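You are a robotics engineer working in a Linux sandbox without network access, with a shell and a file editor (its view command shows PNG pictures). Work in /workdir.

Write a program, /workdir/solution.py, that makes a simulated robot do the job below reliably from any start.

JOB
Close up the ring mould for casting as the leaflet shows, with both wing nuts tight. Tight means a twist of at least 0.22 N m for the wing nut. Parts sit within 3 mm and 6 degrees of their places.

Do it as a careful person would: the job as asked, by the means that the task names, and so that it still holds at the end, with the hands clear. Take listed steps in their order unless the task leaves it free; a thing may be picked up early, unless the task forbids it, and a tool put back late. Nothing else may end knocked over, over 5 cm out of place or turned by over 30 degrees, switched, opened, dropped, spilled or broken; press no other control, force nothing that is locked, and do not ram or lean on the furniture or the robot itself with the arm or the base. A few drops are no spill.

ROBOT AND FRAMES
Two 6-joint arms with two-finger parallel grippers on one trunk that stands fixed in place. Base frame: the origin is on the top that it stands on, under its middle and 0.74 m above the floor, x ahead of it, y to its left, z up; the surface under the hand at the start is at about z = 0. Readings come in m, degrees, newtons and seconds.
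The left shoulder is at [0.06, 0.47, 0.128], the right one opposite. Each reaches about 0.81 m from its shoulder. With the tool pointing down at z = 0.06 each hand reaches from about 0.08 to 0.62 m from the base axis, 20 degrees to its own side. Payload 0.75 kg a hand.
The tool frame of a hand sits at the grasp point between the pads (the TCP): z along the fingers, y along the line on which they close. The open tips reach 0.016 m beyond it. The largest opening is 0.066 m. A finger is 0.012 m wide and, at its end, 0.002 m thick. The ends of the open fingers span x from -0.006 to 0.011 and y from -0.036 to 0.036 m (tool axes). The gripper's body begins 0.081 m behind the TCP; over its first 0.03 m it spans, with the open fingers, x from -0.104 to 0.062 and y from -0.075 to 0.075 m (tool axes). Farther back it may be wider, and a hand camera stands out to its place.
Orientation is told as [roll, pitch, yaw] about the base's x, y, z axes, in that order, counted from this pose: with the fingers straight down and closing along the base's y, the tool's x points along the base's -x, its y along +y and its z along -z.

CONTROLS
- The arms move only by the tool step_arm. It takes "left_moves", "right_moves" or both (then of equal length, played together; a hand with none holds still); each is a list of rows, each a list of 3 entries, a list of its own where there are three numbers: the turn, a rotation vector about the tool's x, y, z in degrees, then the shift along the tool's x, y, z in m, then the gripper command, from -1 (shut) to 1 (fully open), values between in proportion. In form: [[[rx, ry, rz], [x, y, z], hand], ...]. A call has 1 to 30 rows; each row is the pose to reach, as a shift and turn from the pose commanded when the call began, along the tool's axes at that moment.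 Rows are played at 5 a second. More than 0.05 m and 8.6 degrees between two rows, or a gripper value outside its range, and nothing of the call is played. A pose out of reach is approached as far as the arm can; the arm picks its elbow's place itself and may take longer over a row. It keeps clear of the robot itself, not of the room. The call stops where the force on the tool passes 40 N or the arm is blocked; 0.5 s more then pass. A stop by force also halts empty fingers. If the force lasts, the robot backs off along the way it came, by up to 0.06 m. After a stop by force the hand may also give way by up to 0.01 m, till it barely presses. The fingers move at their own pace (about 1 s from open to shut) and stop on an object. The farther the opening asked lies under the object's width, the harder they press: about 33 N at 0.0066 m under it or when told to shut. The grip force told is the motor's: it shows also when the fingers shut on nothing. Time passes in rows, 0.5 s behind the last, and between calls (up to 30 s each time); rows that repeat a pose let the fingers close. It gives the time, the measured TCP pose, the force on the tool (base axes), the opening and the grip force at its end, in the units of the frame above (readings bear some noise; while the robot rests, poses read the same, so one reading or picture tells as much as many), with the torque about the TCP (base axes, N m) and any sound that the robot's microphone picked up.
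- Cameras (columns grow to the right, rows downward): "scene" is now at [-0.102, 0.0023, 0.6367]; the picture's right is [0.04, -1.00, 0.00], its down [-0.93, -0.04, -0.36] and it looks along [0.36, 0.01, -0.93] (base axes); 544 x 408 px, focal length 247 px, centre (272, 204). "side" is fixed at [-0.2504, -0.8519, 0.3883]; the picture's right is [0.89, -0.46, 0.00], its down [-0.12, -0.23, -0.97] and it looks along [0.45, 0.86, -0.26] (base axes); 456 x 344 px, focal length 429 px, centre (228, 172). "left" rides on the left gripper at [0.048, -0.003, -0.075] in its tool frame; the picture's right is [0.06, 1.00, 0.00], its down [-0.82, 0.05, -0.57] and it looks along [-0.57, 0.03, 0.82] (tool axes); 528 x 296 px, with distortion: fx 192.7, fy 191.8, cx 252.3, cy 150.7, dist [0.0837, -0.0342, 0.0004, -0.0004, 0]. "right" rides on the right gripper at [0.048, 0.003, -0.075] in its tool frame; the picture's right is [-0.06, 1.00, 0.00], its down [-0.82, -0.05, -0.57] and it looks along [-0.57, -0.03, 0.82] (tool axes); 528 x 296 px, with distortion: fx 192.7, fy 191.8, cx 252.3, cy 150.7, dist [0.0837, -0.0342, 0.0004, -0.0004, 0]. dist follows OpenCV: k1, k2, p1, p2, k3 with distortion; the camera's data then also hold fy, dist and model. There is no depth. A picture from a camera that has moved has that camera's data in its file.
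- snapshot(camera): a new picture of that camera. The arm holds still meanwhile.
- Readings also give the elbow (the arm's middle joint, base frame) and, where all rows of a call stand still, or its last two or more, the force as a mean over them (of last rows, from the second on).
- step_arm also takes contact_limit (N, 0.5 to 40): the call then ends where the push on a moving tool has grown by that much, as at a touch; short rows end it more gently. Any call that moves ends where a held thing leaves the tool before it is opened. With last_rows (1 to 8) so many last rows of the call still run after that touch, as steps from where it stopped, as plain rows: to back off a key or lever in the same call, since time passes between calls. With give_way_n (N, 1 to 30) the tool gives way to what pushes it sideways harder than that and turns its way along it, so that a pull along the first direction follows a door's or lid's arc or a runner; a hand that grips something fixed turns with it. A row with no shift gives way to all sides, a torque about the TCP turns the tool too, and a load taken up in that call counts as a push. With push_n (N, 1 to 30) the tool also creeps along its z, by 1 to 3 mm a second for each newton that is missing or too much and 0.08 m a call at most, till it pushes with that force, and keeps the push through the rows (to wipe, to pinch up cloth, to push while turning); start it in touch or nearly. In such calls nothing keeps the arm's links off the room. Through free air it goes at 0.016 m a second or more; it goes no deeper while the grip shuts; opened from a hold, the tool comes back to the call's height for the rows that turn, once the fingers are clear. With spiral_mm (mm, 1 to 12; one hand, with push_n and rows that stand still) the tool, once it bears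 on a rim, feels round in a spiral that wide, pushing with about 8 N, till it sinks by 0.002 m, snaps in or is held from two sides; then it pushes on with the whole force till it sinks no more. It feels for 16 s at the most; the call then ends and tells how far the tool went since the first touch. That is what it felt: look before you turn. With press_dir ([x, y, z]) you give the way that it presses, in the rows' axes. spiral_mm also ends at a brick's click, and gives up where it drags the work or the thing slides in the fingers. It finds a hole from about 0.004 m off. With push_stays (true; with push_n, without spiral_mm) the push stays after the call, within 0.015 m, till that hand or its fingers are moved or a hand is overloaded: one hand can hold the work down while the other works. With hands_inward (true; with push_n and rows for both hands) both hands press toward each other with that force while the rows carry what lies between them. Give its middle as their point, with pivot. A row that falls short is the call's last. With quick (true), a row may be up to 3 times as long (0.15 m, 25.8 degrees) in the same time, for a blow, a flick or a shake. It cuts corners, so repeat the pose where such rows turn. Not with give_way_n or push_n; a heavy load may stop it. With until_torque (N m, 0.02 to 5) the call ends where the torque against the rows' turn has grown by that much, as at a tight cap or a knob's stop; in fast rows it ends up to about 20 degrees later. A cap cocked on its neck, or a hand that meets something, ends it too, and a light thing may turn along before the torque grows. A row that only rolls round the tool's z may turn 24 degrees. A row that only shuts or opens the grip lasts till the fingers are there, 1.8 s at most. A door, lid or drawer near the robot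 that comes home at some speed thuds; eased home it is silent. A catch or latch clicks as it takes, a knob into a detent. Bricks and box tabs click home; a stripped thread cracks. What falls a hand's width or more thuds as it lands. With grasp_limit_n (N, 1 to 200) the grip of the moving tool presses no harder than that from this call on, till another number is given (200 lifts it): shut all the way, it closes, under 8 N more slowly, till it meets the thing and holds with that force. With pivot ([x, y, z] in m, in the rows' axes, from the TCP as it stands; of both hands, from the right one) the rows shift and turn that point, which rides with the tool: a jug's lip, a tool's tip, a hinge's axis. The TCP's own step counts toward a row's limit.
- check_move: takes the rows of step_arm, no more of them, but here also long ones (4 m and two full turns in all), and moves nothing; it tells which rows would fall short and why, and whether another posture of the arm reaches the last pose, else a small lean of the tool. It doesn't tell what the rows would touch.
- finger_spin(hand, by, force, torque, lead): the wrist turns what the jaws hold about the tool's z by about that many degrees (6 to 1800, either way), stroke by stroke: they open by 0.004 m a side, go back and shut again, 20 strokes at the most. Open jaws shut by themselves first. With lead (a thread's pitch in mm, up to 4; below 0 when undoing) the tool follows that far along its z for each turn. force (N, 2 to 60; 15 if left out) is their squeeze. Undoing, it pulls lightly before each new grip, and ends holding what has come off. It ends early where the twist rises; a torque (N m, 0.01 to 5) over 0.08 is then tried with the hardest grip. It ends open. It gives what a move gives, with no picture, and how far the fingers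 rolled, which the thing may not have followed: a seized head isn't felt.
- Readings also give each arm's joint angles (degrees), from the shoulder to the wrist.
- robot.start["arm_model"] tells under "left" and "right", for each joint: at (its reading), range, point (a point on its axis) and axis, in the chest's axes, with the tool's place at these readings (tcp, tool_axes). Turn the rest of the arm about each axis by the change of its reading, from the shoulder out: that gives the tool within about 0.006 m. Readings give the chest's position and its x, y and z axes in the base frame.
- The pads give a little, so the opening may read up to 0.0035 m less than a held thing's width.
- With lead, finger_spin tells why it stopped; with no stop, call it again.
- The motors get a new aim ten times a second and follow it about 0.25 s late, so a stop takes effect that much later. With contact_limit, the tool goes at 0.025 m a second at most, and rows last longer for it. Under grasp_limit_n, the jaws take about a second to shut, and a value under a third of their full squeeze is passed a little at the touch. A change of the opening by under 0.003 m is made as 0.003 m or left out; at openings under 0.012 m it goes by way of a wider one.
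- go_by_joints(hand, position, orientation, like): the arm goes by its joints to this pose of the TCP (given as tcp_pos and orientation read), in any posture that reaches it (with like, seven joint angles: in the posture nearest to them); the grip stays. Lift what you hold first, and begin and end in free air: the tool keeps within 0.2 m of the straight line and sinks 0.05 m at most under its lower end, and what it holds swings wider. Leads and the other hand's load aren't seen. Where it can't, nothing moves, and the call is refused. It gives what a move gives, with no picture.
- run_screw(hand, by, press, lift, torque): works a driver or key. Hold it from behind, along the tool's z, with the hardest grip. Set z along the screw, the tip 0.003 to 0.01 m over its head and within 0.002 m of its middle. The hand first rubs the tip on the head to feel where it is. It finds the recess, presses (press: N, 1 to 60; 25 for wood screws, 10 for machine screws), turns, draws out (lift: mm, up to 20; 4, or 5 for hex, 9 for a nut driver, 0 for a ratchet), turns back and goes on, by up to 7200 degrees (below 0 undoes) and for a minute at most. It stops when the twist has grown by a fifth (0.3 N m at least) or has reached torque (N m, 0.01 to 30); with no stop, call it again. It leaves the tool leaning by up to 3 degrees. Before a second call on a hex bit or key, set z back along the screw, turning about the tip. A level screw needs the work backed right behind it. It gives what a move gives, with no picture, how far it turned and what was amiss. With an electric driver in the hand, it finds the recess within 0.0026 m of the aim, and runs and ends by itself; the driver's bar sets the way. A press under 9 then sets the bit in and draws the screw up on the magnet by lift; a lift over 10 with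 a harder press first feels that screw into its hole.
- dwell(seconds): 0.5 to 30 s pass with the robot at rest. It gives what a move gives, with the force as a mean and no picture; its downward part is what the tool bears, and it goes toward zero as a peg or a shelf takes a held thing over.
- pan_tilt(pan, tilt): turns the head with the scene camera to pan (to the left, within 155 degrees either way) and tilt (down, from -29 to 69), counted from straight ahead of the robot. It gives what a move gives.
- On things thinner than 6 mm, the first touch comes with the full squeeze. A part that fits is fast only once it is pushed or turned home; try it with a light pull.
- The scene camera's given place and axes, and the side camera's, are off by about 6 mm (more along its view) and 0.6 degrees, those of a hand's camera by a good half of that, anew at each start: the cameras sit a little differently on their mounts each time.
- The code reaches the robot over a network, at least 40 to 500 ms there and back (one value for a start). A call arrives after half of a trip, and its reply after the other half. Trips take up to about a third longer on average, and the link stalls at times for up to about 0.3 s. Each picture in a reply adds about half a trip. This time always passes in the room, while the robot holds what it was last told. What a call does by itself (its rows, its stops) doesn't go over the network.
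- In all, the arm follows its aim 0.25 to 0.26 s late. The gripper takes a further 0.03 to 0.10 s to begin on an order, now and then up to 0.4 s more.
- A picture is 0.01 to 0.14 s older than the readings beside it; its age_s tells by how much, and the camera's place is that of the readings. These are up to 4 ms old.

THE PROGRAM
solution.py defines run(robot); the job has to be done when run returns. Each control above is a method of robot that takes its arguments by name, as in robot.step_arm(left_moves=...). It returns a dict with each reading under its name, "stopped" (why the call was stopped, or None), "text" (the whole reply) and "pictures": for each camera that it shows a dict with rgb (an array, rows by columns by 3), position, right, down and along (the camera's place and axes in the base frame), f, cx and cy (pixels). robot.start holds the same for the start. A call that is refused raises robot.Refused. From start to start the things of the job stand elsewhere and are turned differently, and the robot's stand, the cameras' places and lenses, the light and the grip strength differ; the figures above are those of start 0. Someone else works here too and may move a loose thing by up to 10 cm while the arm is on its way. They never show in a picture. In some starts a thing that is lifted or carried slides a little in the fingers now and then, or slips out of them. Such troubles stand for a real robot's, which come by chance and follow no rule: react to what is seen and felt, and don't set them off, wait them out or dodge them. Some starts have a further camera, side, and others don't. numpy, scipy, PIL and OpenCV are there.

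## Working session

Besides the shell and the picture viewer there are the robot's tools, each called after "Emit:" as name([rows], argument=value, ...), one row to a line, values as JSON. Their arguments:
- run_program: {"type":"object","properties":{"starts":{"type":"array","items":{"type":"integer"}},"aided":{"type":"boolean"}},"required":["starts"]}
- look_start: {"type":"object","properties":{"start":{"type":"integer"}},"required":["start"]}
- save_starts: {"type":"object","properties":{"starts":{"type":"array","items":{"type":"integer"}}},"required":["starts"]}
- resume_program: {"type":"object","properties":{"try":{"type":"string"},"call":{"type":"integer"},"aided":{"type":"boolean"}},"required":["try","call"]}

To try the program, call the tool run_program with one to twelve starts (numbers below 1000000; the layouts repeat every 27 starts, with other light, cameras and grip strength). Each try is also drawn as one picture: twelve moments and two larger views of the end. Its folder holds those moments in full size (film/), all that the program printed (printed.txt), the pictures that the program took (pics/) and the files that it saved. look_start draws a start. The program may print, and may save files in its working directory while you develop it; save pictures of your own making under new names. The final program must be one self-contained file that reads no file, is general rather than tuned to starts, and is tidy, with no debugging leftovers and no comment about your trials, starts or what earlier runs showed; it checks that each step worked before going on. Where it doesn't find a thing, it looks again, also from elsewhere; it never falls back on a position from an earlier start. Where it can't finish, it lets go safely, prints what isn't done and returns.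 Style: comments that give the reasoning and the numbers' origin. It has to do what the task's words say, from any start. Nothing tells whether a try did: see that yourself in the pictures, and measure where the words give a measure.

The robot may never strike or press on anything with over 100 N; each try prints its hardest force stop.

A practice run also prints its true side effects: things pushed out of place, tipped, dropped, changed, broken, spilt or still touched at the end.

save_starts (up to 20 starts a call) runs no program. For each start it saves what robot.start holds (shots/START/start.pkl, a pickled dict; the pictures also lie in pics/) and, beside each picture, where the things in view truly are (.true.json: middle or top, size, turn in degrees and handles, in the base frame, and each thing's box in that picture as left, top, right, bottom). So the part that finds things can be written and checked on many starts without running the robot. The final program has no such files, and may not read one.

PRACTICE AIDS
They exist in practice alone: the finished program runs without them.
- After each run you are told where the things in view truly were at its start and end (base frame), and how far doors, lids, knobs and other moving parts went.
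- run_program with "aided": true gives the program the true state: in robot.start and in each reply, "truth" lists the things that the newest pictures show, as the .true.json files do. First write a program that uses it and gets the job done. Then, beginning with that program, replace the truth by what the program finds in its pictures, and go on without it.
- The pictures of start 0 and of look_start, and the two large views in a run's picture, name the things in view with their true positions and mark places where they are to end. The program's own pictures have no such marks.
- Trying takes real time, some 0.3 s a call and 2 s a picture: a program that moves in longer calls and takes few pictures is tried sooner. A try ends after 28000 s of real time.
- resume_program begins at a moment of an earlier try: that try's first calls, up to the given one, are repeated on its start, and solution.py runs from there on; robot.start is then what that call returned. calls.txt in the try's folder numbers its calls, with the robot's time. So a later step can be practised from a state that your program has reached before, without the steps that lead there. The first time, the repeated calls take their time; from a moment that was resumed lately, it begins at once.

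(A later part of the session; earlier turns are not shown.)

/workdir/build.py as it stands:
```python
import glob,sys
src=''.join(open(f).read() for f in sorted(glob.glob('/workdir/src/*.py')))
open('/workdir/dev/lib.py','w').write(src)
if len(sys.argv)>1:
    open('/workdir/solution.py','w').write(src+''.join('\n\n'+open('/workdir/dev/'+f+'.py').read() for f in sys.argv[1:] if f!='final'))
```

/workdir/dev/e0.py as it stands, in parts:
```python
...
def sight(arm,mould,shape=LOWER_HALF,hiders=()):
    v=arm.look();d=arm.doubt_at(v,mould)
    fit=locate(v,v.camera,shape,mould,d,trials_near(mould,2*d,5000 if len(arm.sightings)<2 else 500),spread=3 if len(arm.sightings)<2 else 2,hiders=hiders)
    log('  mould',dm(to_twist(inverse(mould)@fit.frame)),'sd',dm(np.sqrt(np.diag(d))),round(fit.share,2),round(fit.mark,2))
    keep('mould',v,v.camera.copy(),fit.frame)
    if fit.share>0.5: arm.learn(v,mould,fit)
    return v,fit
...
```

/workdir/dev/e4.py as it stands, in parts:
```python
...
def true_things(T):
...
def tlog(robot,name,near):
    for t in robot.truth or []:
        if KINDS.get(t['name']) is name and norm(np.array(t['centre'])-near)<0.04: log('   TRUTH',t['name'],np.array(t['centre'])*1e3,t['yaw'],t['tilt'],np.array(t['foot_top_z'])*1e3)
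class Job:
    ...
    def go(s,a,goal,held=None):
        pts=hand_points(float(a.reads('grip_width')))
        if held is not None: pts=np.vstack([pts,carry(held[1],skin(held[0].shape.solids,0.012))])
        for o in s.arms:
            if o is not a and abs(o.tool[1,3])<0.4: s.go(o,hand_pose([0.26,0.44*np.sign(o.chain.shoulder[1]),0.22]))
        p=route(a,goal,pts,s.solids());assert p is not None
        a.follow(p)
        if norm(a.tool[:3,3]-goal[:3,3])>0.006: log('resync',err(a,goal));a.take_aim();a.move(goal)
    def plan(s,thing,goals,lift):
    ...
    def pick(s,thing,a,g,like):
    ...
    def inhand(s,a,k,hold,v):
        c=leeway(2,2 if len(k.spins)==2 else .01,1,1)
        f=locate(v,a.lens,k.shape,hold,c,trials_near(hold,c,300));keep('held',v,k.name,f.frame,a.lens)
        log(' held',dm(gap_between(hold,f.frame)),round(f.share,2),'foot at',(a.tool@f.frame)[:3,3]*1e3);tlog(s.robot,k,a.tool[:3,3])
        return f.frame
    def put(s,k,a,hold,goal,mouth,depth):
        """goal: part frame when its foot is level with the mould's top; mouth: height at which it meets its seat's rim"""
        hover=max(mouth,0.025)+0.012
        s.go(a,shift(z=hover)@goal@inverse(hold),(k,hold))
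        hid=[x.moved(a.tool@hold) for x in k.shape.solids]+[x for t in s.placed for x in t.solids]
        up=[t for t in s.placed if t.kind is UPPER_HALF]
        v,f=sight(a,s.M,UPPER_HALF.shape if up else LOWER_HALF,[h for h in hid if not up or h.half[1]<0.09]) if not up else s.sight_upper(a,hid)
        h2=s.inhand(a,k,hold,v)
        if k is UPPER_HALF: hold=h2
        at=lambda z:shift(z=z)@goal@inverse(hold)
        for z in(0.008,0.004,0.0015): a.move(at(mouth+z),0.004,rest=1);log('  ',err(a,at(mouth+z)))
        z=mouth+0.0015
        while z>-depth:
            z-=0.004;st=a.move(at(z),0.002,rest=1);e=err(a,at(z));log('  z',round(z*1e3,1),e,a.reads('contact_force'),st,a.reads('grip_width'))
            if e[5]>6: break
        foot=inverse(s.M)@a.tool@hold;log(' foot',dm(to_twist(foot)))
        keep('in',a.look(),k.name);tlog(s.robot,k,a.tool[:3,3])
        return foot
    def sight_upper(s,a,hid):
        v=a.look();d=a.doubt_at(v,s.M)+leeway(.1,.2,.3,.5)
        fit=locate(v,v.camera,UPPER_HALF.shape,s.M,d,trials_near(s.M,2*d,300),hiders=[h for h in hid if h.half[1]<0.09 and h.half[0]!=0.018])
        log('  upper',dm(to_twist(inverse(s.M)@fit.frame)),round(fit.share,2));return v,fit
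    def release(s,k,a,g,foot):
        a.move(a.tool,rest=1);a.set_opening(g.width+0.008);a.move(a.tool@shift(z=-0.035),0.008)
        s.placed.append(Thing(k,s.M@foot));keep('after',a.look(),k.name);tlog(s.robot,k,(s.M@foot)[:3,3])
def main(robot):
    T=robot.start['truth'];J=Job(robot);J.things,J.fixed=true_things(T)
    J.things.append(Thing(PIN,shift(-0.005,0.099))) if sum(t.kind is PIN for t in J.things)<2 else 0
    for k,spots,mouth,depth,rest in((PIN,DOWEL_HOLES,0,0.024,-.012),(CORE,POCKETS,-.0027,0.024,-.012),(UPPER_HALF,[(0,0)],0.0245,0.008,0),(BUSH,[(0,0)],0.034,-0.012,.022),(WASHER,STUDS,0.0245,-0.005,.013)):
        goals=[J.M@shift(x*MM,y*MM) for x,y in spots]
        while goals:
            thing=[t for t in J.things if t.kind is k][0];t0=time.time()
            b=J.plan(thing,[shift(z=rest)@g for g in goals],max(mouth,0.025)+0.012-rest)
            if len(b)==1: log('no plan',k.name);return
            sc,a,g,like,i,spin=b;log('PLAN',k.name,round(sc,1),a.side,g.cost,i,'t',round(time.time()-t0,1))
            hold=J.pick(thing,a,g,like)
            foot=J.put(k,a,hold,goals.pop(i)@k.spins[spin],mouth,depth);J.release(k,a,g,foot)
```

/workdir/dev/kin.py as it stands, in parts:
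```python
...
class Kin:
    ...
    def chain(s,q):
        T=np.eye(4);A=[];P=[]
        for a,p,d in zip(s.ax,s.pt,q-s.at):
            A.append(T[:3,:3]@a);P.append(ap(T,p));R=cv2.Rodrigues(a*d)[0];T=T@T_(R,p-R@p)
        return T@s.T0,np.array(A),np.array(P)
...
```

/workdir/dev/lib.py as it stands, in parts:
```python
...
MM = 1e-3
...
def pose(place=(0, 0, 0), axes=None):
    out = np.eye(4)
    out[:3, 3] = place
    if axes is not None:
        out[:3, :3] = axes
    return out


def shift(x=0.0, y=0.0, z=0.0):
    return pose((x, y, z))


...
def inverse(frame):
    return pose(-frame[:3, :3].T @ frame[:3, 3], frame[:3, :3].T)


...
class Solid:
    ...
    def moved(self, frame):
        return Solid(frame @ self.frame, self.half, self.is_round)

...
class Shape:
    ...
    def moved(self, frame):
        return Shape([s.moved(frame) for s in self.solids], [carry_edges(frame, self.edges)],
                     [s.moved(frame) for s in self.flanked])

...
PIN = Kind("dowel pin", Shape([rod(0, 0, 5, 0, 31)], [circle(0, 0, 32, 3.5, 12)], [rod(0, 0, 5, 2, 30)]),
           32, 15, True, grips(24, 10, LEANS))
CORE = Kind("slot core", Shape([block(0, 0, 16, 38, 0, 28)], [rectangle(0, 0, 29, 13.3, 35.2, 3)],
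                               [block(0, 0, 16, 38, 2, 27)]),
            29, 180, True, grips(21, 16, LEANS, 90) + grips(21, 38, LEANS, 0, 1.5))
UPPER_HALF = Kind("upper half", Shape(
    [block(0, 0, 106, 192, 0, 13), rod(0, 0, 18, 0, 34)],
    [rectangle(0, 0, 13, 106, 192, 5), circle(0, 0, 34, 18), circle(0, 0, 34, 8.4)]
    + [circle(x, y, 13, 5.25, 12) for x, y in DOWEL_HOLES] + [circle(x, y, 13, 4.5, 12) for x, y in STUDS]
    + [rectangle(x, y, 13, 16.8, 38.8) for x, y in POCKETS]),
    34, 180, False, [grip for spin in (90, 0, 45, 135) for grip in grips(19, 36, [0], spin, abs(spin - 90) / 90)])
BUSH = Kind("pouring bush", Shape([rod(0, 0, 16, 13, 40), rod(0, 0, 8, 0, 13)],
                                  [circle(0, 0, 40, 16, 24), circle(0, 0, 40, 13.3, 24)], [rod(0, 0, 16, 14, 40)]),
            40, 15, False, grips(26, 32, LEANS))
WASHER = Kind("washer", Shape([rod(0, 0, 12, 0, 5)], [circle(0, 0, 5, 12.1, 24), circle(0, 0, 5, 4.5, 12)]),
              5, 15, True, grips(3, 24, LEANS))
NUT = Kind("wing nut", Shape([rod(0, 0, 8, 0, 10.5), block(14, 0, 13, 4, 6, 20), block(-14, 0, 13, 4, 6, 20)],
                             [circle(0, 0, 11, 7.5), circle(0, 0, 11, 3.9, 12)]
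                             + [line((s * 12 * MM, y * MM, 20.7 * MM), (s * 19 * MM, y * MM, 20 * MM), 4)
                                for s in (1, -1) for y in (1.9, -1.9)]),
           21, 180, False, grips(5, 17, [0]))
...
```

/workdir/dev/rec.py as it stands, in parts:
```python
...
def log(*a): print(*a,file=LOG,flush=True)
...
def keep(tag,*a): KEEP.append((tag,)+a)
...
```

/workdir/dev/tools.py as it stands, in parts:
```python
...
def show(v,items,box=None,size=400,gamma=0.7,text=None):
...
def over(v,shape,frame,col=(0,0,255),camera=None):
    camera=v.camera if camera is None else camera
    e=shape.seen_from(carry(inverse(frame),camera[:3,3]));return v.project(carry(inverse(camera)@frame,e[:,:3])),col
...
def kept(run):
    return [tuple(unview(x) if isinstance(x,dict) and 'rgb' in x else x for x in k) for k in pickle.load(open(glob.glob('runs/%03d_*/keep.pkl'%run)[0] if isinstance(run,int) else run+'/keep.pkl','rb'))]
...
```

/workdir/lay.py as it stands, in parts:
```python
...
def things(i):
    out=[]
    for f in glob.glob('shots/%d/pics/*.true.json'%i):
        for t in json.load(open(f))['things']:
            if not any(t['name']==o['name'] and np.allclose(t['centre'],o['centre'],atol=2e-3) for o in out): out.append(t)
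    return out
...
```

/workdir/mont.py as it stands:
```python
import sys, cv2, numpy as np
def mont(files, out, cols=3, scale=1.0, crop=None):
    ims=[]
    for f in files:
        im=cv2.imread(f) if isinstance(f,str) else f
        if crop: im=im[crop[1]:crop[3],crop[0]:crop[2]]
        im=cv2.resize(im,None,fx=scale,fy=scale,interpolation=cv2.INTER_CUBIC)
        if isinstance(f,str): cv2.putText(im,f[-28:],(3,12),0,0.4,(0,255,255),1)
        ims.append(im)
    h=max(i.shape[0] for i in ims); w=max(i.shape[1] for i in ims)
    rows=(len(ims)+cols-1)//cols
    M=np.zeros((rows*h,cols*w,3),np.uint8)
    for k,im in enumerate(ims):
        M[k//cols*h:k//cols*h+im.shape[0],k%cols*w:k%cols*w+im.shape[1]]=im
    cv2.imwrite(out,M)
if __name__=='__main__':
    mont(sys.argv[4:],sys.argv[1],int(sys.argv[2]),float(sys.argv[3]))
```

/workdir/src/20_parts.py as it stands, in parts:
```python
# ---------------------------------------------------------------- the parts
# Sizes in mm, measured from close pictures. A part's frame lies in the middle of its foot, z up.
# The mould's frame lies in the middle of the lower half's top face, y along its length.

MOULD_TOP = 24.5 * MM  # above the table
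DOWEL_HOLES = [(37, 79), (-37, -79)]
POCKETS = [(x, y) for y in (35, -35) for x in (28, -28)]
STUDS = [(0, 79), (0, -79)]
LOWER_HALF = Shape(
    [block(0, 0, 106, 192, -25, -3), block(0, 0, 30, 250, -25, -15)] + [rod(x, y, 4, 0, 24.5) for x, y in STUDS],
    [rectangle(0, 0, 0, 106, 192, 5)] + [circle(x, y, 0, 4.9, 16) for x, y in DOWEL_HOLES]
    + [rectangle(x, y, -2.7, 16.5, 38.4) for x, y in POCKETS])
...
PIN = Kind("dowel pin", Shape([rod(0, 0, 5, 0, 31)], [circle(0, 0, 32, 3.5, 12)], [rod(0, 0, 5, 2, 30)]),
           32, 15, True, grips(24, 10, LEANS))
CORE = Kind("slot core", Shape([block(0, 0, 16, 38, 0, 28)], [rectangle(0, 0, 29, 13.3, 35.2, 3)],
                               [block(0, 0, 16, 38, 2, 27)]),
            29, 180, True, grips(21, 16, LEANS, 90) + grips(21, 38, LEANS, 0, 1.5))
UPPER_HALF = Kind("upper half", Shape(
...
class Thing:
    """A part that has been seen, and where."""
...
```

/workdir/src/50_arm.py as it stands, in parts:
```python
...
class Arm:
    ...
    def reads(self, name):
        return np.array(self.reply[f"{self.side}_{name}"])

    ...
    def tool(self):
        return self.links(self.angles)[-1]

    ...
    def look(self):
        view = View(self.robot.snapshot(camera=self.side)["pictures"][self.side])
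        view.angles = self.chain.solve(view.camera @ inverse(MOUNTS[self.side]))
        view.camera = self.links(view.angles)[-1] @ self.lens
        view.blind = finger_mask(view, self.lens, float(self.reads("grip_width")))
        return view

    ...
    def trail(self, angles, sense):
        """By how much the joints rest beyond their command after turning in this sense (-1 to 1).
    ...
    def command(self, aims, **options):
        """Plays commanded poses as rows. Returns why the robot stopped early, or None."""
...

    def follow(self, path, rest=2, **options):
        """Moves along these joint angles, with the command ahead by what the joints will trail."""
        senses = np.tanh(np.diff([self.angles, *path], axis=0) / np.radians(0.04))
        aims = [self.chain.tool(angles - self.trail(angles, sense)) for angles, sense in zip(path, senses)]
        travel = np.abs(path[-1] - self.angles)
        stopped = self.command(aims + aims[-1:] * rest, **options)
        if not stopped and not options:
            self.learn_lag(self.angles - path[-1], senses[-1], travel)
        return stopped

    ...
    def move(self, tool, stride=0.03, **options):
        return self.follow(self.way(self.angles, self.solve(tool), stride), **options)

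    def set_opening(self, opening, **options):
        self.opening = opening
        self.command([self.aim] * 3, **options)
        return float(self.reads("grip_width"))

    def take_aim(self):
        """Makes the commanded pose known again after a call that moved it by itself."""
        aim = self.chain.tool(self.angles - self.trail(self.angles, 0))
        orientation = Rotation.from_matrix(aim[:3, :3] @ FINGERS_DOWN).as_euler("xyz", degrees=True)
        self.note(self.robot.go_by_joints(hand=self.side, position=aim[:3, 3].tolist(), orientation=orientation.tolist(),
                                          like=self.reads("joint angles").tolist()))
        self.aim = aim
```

```bash
cd /workdir; tail -n +28 runs/011_start1/log.txt | cut -c1-170 | head -120
```

```text
PLAN dowel pin -5.1 left 0.0 0 t 0.6
hover dowel pin left [ 0.02 -0.02 -0.   -0.3  -1.81  0.19] 0.75 0.26
 at grasp [-0.01 -0.03 -0.    0.19  0.58 -0.14]
 width 0.0088 21.9 moved [ 0.21  0.07 -0.    0.01  0.5  -0.63]
  mould [-0.07  0.05  0.12  0.72 -0.11  0.12] sd [0.21 0.27 0.15 0.38 0.36 0.36] 0.83 0.24
 held [ 0.64 -0.17  0.   -0.11 -0.36 -0.02] 0.67 foot at [231.68  77.91  61.82]
   TRUTH dowel pin [232.  79.  77.] 16.0 0 [61. 93.]
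   [-0.14 -0.18 -0.03 -0.35  0.05  0.14]
   [-0.03  0.02 -0.14  0.67  0.57  0.31]
   [-0.14  0.02 -0.05  0.65  0.15  0.42]
  z -2.5 [-0.04  0.03 -0.06  0.63  0.23 -0.29] [ 0.8 -0.1  2.1] None 0.0088
  z -6.5 [-0.04  0.04 -0.08  0.31  0.5  -0.69] [-0.3  0.8  2.3] None 0.0088
  z -10.5 [ 0.33 -0.11  0.6  -0.03  0.85 -1.01] [-0.5  1.6  1.6] None 0.0088
  z -14.5 [ 0.05  0.24 -0.19  0.41  0.2   2.48] [-0.9  3.5 10.2] None 0.0088
  z -18.5 [-0.25 -0.06 -0.    1.18  0.37  4.55] [-0.6  3.9 11.3] None 0.0088
  z -22.5 [-0.15 -0.04  0.08  1.66  0.54  2.14] [ 0.   4.3 12. ] None 0.0088
  z -26.5 [-0.35 -0.15  0.08  1.74  0.63  5.67] [-1.4  7.8 22.5] None 0.0088
 foot [   0.23   -0.55 -179.92   38.84   79.4   -20.83]
   TRUTH dowel pin [233.  79.  28.] 14.0 1 [12. 44.]
   TRUTH dowel pin [233.  79.  28.] 14.0 0 [12. 44.]
PLAN dowel pin -6.1 left 1.0 0 t 0.8
hover dowel pin left [ 0.04 -0.06  0.01  0.4  -1.35 -0.11] 0.79 0.23
 at grasp [ 0.31  0.03  0.11  0.09  0.26 -0.47]
 width 0.0088 22.7 moved [-0.27 -0.28 -0.11  1.01 -0.49 -0.38]
  mould [ 0.04 -0.12  0.    0.21  0.03  0.04] sd [0.16 0.23 0.14 0.73 0.36 0.39] 1.0 0.11
 held [ 0.09 -0.9  -0.03 -0.21 -0.11 -0.01] 1.0 foot at [157.92 -80.16  60.21]
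   TRUTH dowel pin [158. -79.  75.] 156.0 0 [59. 91.]
   [-0.1  -0.15 -0.54 -0.56 -0.56 -0.94]
   [ 0.14  0.11  0.18 -0.16 -0.57 -0.87]
   [-0.2  -0.12 -0.37  0.03  0.24  0.47]
  z -2.5 [-0.33 -0.18  0.14  0.61 -0.37  2.61] [-0.5  3.1  4.3] None 0.0088
  z -6.5 [-1.02 -0.02  0.33  0.6  -2.74  6.38] [ 0.1 -1.   9.5] None 0.0088
 foot [  -0.7    -0.95 -104.67  -36.39  -82.39   -0.1 ]
   TRUTH dowel pin [159. -83.  40.] 156.0 2 [24. 56.]
   TRUTH dowel pin [158. -66.  29.] 179.0 90 [22. 36.]
PLAN slot core -5.6 left 0.0 1 t 0.5
hover slot core left [-0.02  0.01  0.71 -0.95 -2.02  0.09] 0.77 0.29
 at grasp [ 0.12  0.19  0.02 -0.29  0.39 -0.39]
 width 0.0155 22.6 moved [ 0.05 -0.12  0.19  0.6   0.59 -0.69]
  mould [ 0.05 -0.12 -0.01  0.3   0.2  -0.07] sd [0.16 0.21 0.14 0.32 0.33 0.33] 0.91 0.18
 held [ 0.5  -0.95  0.4   0.19 -0.13 -0.16] 0.74 foot at [168.03  34.4   59.82]
   TRUTH slot core [168.  37.  75.] 90.0 0 [60. 89.]
   [ 0.21 -0.15  0.16  0.75 -0.27 -0.86]
   [ 0.11 -0.15  0.15  0.73 -0.39  0.15]
   [ 0.02  0.13 -0.36 -0.57  0.42 -0.47]
  z -5.2 [ 0.01  0.14 -0.17 -0.19 -0.3  -0.27] [ 0.7 -0.3  0.1] None 0.0155
  z -9.2 [-0.09  0.05  0.01  0.29  0.08  0.75] [-0.1 -0.7  1.1] None 0.0155
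  z -13.2 [-0.09  0.06  0.    0.26 -0.04  0.85] [ 0.4 -1.8  1.4] None 0.0155
  z -17.2 [-0.19  0.06 -0.    0.26 -0.45  3.96] [-0.2  1.1 12.5] None 0.0155
  z -21.2 [-0.49 -0.33  0.17  0.39 -1.19  6.64] [-0.9  3.3 16.6] None 0.0156
 foot [   0.52   -0.77 -179.83  -27.42   33.52  -14.57]
   TRUTH slot core [168.  35.  26.] 90.0 0 [12. 41.]
   TRUTH slot core [168.  35.  27.] 90.0 0 [12. 41.]
PLAN slot core -5.3 left 0.0 2 t 0.2
hover slot core left [-0.  0.  0.  0.  0. -0.] 0.0 -0.3
 at grasp [-0.18 -0.22  0.04  0.5   0.21  0.31]
 width 0.0 17.1 moved [ 0.29  0.11 -0.   -0.3   0.39 -1.05]
  mould [ 0.01  0.01 -0.05  0.07  0.13 -0.01] sd [0.16 0.2  0.14 0.31 0.3  0.33] 1.0 0.19
 held [ 1.09  5.54  0.54 -1.87 -0.21 -0.08] 0.64 foot at [169.11 -38.14  62.37]
   [ 0.02 -0.15  0.24  0.26  0.32 -0.42]
   [ 0.21 -0.04  0.24 -0.05  0.11  0.15]
   [ 0.03 -0.06 -0.18  0.04  0.4  -0.53]
  z -5.2 [ 0.11 -0.04  0.21 -0.08  0.18 -0.04] [0.  0.8 3.1] None 0.0
  z -9.2 [ 0.22  0.05 -0.2  -0.09 -0.14 -2.07] [ 0.5 -2.   2.1] None 0.0
  z -13.2 [ 0.11 -0.03  0.18  0.09  0.24 -0.75] [ 0.5 -6.5 -2.1] None 0.0
  z -17.2 [-0.19 -0.13  0.26  0.06  0.21 -0.4 ] [ 0.8 -1.4  1.1] None 0.0
  z -21.2 [-0.28 -0.14 -0.05  0.25 -0.5   1.62] [0.5 2.1 1.8] None 0.0
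  z -25.2 [-0.18 -0.04 -0.06 -0.17 -0.21  0.59] [-0.3 -0.5  1.3] None 0.0
 foot [ -0.06   0.29 179.94 -28.15 -35.32 -24.61]
PLAN slot core -5.3 left 0.0 0 t 0.2
hover slot core left [-0.01 -0.03 -0.32 -0.17 -2.63  0.12] 0.77 0.3
 at grasp [-0.3  -0.09  0.04  0.19  0.3  -0.8 ]
 width 0.0155 22.1 moved [ 0.44 -0.02 -0.01 -0.21  0.79 -1.26]
  mould [ 0.    0.01 -0.04 -0.03 -0.02 -0.11] sd [0.15 0.2  0.14 0.28 0.3  0.29] 0.97 0.21
 held [-1.37  0.04 -1.03 -0.31  0.67  0.95] 0.74 foot at [225.28  33.59  58.85]
   TRUTH slot core [225.  36.  74.] -89.0 0 [60. 89.]
   [-0.07 -0.02  0.18  0.32 -0.02  0.2 ]
   [-0.07 -0.01  0.16  0.2   0.15 -0.3 ]
   [-0.07 -0.01  0.05 -0.33 -0.27 -0.5 ]
  z -5.2 [ 0.04 -0.01 -0.25 -0.14 -0.39 -0.21] [ 0.4 -0.2  1.3] None 0.0155
  z -9.2 [-0.07 -0.    0.03  0.15  0.3   0.3 ] [0.2 0.4 0.5] None 0.0155
  z -13.2 [ 0.02  0.01  0.12  0.03 -0.03  0.98] [-0.1  1.8  5.6] None 0.0155
  z -17.2 [-0.17 -0.09  0.11  0.32 -0.43  4.92] [-0.7  2.3 13.3] None 0.0155
  z -21.2 [-0.47 -0.21 -0.1   0.4  -0.75  7.97] [-2.   5.2 16.2] None 0.0155
 foot [ -0.32   0.73 179.9   28.52  33.99 -13.24]
   TRUTH slot core [224.  35.  26.] -90.0 0 [12. 41.]
   TRUTH slot core [224.  35.  27.] -90.0 0 [12. 41.]
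PLAN slot core -5.4 left 0.0 0 t 0.2
hover slot core left [-0.03  0.01  0.06 -0.03 -2.22 -0.12] 0.86 0.33
 at grasp [ 0.09 -0.2   0.21  1.17 -0.62 -0.11]
 width 0.0155 21.9 moved [ 0.09  0.04 -0.   -0.2   0.6  -0.82]
  mould [-0.01 -0.02 -0.05 -0.07 -0.05 -0.11] sd [0.15 0.19 0.14 0.29 0.33 0.32] 0.96 0.14
 held [-0.08  0.07  0.46 -0.12 -0.08  0.69] 0.87 foot at [224.1  -35.72  57.91]
   TRUTH slot core [224. -33.  73.] 90.0 0 [59. 88.]
   [ 0.33  0.19  0.18  0.44 -0.15  0.57]
   [ 0.14 -0.11 -0.06 -0.2  -0.1  -0.87]
   [ 0.04  0.08 -0.17 -1.1   0.09 -1.48]
  z -5.2 [-0.26 -0.12 -0.1  -0.12 -0.03 -1.63] [-2.1  5.1 -0.6] None 0.0155
  z -9.2 [ 0.04 -0.01 -0.09 -0.22 -0.03  0.93] [-1.9  7.  -0.9] None 0.0155
  z -13.2 [-0.16 -0.02 -0.11 -0.13  0.15  0.85] [-1.6  0.6  0.4] None 0.0155
  z -17.2 [-0.16 -0.02 -0.11 -0.13  0.05  4.55] [-1.2  3.2  7.1] None 0.0155
  z -21.2 [-0.66 -0.13 -0.14  0.46 -0.76  7.62] [-1.3  3.  14.5] None 0.0155
 foot [ -0.21   1.03 179.86  28.54 -36.14 -13.61]
   TRUTH slot core [224. -35.  26.] 90.0 0 [12. 41.]
   TRUTH slot core [224. -35.  27.] 90.0 0 [12. 41.]
PLAN upper half -5.1 right 0.0 0 t 0.0
hover upper half right [-0.06 -0.1   0.44 -1.09 -1.95  0.24] 0.94 0.34
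 at grasp [ 0.17 -0.03 -0.13  0.43  0.32 -0.04]
 width 0.0359 22.3 moved [-0.07 -0.07 -0.   -0.01  0.07 -0.21]
  mould [0. 0. 0. 0. 0. 0.] sd [0.17 0.25 0.15 0.42 0.33 0.36] 0.0 -1.0
 held [-0.04 -0.45  0.05 -0.93  0.    0.11] 0.97 foot at [192.56  -1.8   57.96]
   TRUTH upper mould half [192.   0.  75.] 90.0 0 [58. 93.]
   [ 0.03  0.29 -0.06 -0.22 -0.33 -1.97]
   [ 0.23  0.21 -0.08 -0.78  0.55  0.72]
   [-0.23 -0.24  0.11  0.13 -0.11 -1.08]
  z 22.0 [-0.16  0.06 -0.02 -0.56 -0.47  1.18] [ 0.3 -1.  -2.8] None 0.0359
  z 18.0 [-0.06  0.06 -0.07 -0.1  -0.47 -0.42] [-0.3 -1.5 -3.8] None 0.0359
  z 14.0 [ 0.04 -0.04 -0.   -0.24  0.71  0.17] [ 0.4 -0.3 -3.4] None 0.0359
  z 10.0 [ 0.04 -0.05 -0.04 -0.01 -0.09  0.77] [ 0.8 -0.4 -2.3] None 0.0359
  z 6.0 [ 0.24 -0.05 -0.08  0.16  0.51  0.48] [-0.8  0.9 -1.1] None 0.0359
```

```bash
cd /workdir; tail -n +148 runs/011_start1/log.txt | cut -c1-170 | head -60; cat > dev/t18.py <<'E'
from tools import *
K=kept(int(sys.argv[1]));KN={k.name:k for k in(PIN,CORE,UPPER_HALF,BUSH,WASHER,NUT)}
ims=[]
for k in K:
    if k[0]=='held': ims.append(show(k[1],[over(k[1],KN[k[2]].shape,k[3],camera=k[4])],(172,40,160,160) if k[2]!='upper half' else (104,0,296,296),350,.8,k[2]))
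    if k[0] in('in','after') and k[2]!='slot core': ims.append(show(k[1],[],(172,40,160,160) if k[2]!='upper half' else (104,0,296,296),350,.8,k[0]))
mont(ims[:20],'v/a.png',5)
E
python3 dev/t18.py 11
```

```text
  z 2.0 [ 0.45 -0.13 -0.    0.1   1.29  3.17] [-0.1  1.5  7.9] None 0.0359
  z -2.0 [ 0.85 -0.21 -0.14  0.46  1.79  6.27] [ 0.3  0.6 11.4] None 0.0359
 foot [ 0.85 -0.21 -0.14  0.57  2.27  4.25]
   TRUTH upper mould half [196.   1.  47.] 90.0 3 [24. 70.]
   TRUTH upper mould half [197.   0.  47.] 90.0 6 [24. 69.]
PLAN pouring bush -5.7 left 0.0 0 t 0.4
hover pouring bush left [ 0.02  0.02  0.   -0.8  -1.74  0.18] 0.93 0.29
 at grasp [-0.09  0.08  0.13  0.08 -0.16  0.49]
 width 0.0309 22.0 moved [ 0.   -0.1  -0.    0.3   0.09 -0.08]
  upper [-0.05  0.22  0.22 -0.5  -0.8   2.89] 0.45
 held [ 0.21 -0.4  -0.    0.44 -0.09 -0.26] 1.0 foot at [195.3    0.57  69.66]
   TRUTH pouring bush [196.   3.  90.] -120.0 0 [ 70. 110.]
   [-0.21 -0.13  0.02  0.   -0.57 -0.16]
   [ 0.03  0.02  0.02 -0.1  -0.98  1.2 ]
   [-0.31 -0.1   0.   -0.21 -0.78  3.65]
  z 31.5 [-0.74 -0.21 -0.11  0.08 -1.19  7.41] [ 0.  -1.  14.6] None 0.0309
 foot [  -0.33   -0.82 -105.11    0.23   -1.7    38.9 ]
   TRUTH pouring bush [196.   0.  84.] -119.0 1 [ 64. 105.]
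no plan washer
```

View /workdir/v/a.png

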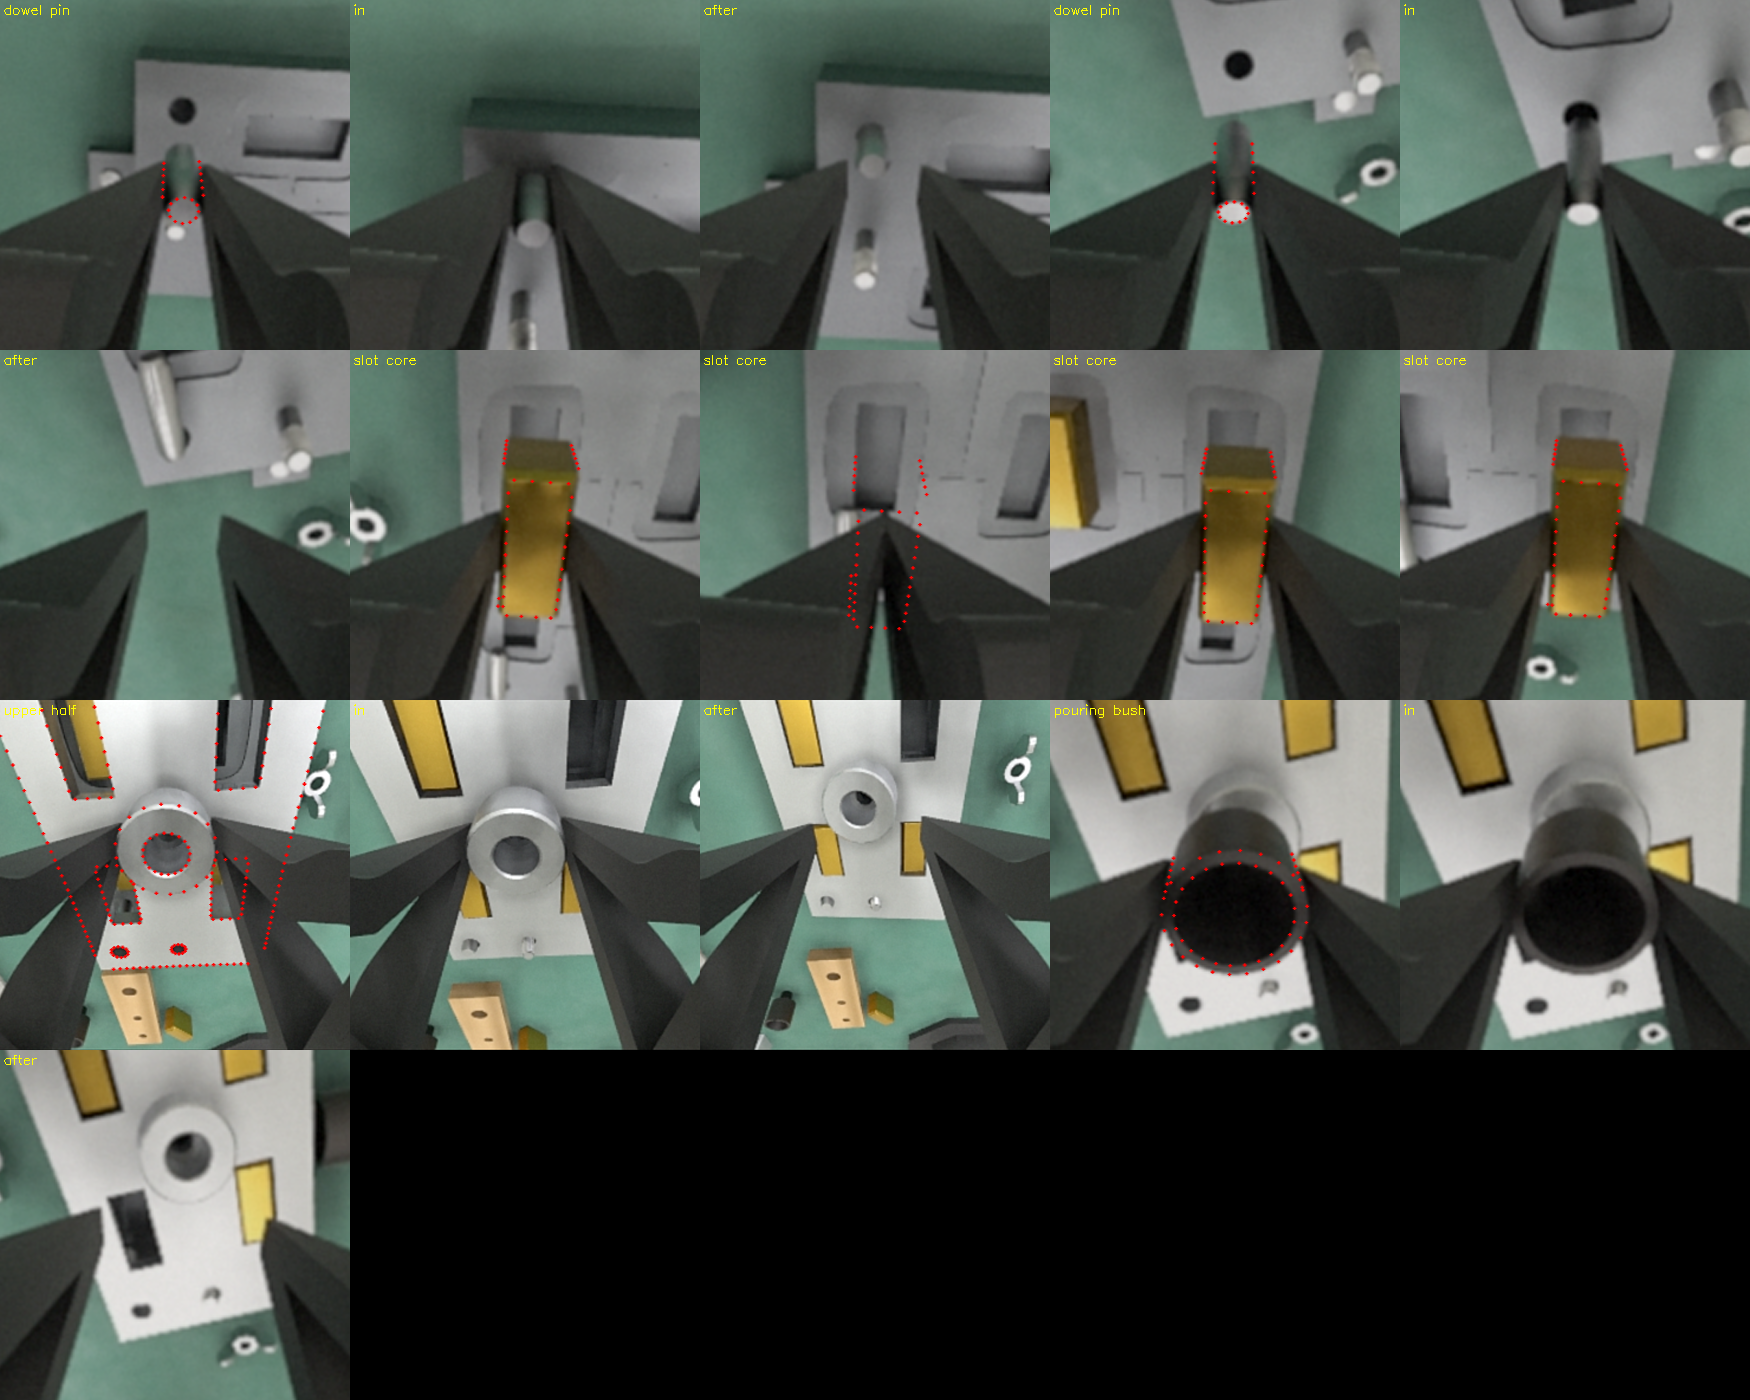

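```bash
cd /workdir; sed -i 's/^MOULD_TOP = 24.5/MOULD_TOP = 24/; s/grips(24, 10, LEANS)/grips(18, 10, LEANS)/; s/grips(21, 16, LEANS, 90) + grips(21, 38, LEANS, 0, 1.5)/grips(18, 16, LEANS, 90) + grips(18, 38, LEANS, 0, 1.5)/; s/-25, -3), block(0, 0, 30, 250, -25, -15)/-24, -3), block(0, 0, 30, 250, -24, -14)/' src/20_parts.py
python3 - <<'E'
s=open('/workdir/src/50_arm.py').read()
s=s.replace("def follow(self, path, rest=2, **options):","def follow(self, path, rest=2, free=True, **options):").replace("if not stopped and not options:","if free and not stopped and not options:")
open('/workdir/src/50_arm.py','w').write(s)
s=open('/workdir/dev/e4.py').read()
open('/workdir/dev/e4b.py','w').write(s[:s.index('def main')])
E
cat > dev/e5.py <<'E'
def tests(s,k,a,hold,goal,mouth,rest,offs):
    hover=max(mouth,0.025)+0.012
    s.go(a,shift(z=hover)@goal@inverse(hold),(k,hold))
    hid=[x.moved(a.tool@hold) for x in k.shape.solids]+[x for t in s.placed for x in t.solids]
    up=[t for t in s.placed if t.kind is UPPER_HALF]
    v,f=sight(a,s.M,LOWER_HALF,hid) if not up else s.sight_upper(a,hid)
    h2=s.inhand(a,k,hold,v)
    if k is UPPER_HALF: hold=h2
    for n,o in enumerate(offs):
        at=lambda z:shift(o[0]*MM,o[1]*MM,z)@goal@inverse(hold)
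        foot=lambda:(inverse(goal[:3,3:] .T.repeat(1,0).size and pose(goal[:3,3]))@a.tool@hold)[:3,3]*1e3
        for z in(0.009,0.005,0.002): a.move(at(mouth+z),0.004,rest=1)
        f0=foot();a.move(at(mouth-0.004),0.002,rest=1,free=False);f1=foot()
        log(' T',o,'above',f0,'pushed',f1,a.reads('contact_force'))
        if f1[2]>mouth*1e3-2.2:
            t0=a.reply['t'];st=a.command([a.aim]*3,push_n=8,spiral_mm=4,press_dir=(-a.tool[2,:3]).tolist())
            log('   spiral',st,round(a.reply['t']-t0,1),foot(),a.reads('contact_force'),[(x,a.reply[x]) for x in a.reply if not x.startswith(('left_','right_','chest','head','truth','pictures','text','stopped','t','left j','right j'))])
            tlog(s.robot,k,a.tool[:3,3])
            a.aim=a.chain.tool(a.angles-a.trail(a.angles,0))
            if n==len(offs)-1: break
            a.move(shift(z=0.022)@a.tool,0.004,free=False);a.take_aim()
            v=a.look();h2=s.inhand(a,k,hold,v)
        elif n<len(offs)-1: a.move(at(mouth+0.014),0.004,free=False)
    at=lambda z:pose(np.r_[(a.tool@hold)[:2,3],goal[2,3]+z],goal[:3,:3])@inverse(hold)
    a.move(at(rest-0.004),0.002,free=False);log(' seated',foot(),a.reads('contact_force'))
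    keep('in',a.look(),k.name);tlog(s.robot,k,a.tool[:3,3])
    return inverse(s.M)@goal@shift(z=rest)
def main(robot):
    T=robot.start['truth'];J=Job(robot);J.things,J.fixed=true_things(T)
    J.things.append(Thing(PIN,shift(-0.005,0.099))) if sum(t.kind is PIN for t in J.things)<2 else 0
    O=[(0,0),(1,0),(-1,0),(0,1),(0,-1),(2,0),(0,-2),(-2,2),(0,0)]
    for k,spots,mouth,rest in((PIN,DOWEL_HOLES,0,-.012),(CORE,POCKETS,-.0027,-.012),(UPPER_HALF,[(0,0)],0.02,0),(BUSH,[(0,0)],0.034,.022),(WASHER,STUDS,0.0245,.013)):
        goals=[J.M@shift(x*MM,y*MM) for x,y in spots]
        while goals:
            thing=[t for t in J.things if t.kind is k][0];t0=time.time()
            if k is CORE:
                robot.snapshot(camera='scene');tt,_=true_things(robot.truth)
                c=[t for t in tt if t.kind is CORE and abs(t.frame[1,3])>0.1]
                J.things=[t for t in J.things if t.kind is not CORE]+c;thing=c[0]
            b=J.plan(thing,[shift(z=rest+0.003)@g for g in goals],max(mouth,0.025)+0.009-rest)
            if len(b)==1: log('no plan',k.name);return
            sc,a,g,like,i,spin=b;log('PLAN',k.name,round(sc,1),a.side,g.cost,i,'t',round(time.time()-t0,1))
            hold=J.pick(thing,a,g,like)
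            if a.reads('grip_width')<0.003: a.set_opening(0.04);continue
            foot=tests(J,k,a,hold,goals.pop(i)@k.spins[spin],mouth,rest,O if k is not CORE or len(goals)==3 else O[:1]);J.release(k,a,g,foot)
E
python3 build.py rec e0 e4b e5
```

```text
(no output)
```

Emit:
run_program(starts=[1], aided=true)

```text
start 1: the program ran to its end; ended at 1026 s after 573 calls; force stops 0; side effects: none; picture: runs/012_start1/film.png
truly, at the start (base frame, m): dowel pin middle [0.11, 0.278, 0.016], turned 148.0 degrees; slot core middle [0.336, 0.17, 0.015], turned -22.0 degrees; slot core middle [0.152, 0.241, 0.015], turned 127.0 degrees; slot core middle [0.065, 0.24, 0.015], turned -68.0 degrees; slot core middle [0.089, 0.178, 0.015], turned 112.0 degrees; upper mould half middle [0.261, -0.293, 0.017], turned 41.0 degrees; pouring bush middle [0.333, 0.277, 0.02], turned 166.0 degrees; thick washer middle [0.046, -0.122, 0.003], turned -30.0 degrees; thick washer middle [0.039, 0.074, 0.003], turned -135.0 degrees; wing nut middle [0.1, 0.001, 0.011], turned 96.0 degrees; wing nut middle [0.211, -0.149, 0.011], turned -166.0 degrees; mould leaflet middle [0.492, 0.058, 0.133], turned -92.0 degrees; aluminium ingot middle [0.496, 0.42, 0.016], turned -2.0 degrees; aluminium ingot middle [0.501, 0.345, 0.016], turned 3.0 degrees; dowel holder middle [0.256, 0.27, 0.008], turned -90.0 degrees
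truly, at the end (base frame, m): dowel pin middle [0.225, 0.078, 0.029], turned -89.0 degrees; slot core middle [0.224, 0.035, 0.027], turned 90.0 degrees; slot core middle [0.168, 0.035, 0.027], turned 90.0 degrees; slot core middle [0.168, -0.035, 0.027], turned -90.0 degrees; slot core middle [0.224, -0.035, 0.027], turned 90.0 degrees; upper mould half middle [0.197, -0.001, 0.051], turned 90.0 degrees; pouring bush middle [0.198, -0.001, 0.082], turned 113.0 degrees; thick washer middle [0.194, -0.079, 0.05], turned 46.0 degrees; thick washer middle [0.2, 0.071, 0.05], turned -15.0 degrees; wing nut middle [0.1, 0.001, 0.011], turned 96.0 degrees; wing nut middle [0.211, -0.149, 0.011], turned -166.0 degrees; dowel holder middle [0.256, 0.27, 0.008], turned -90.0 degrees; mould leaflet middle [0.492, 0.058, 0.133], turned -92.0 degrees; raw rectangle ring middle [0.26, -0.675, 0.025], turned -90.0 degrees; raw d-ring middle [0.303, -0.675, 0.027], turned -90.0 degrees; raw slider middle [0.217, -0.675, 0.026], turned -90.0 degrees
```

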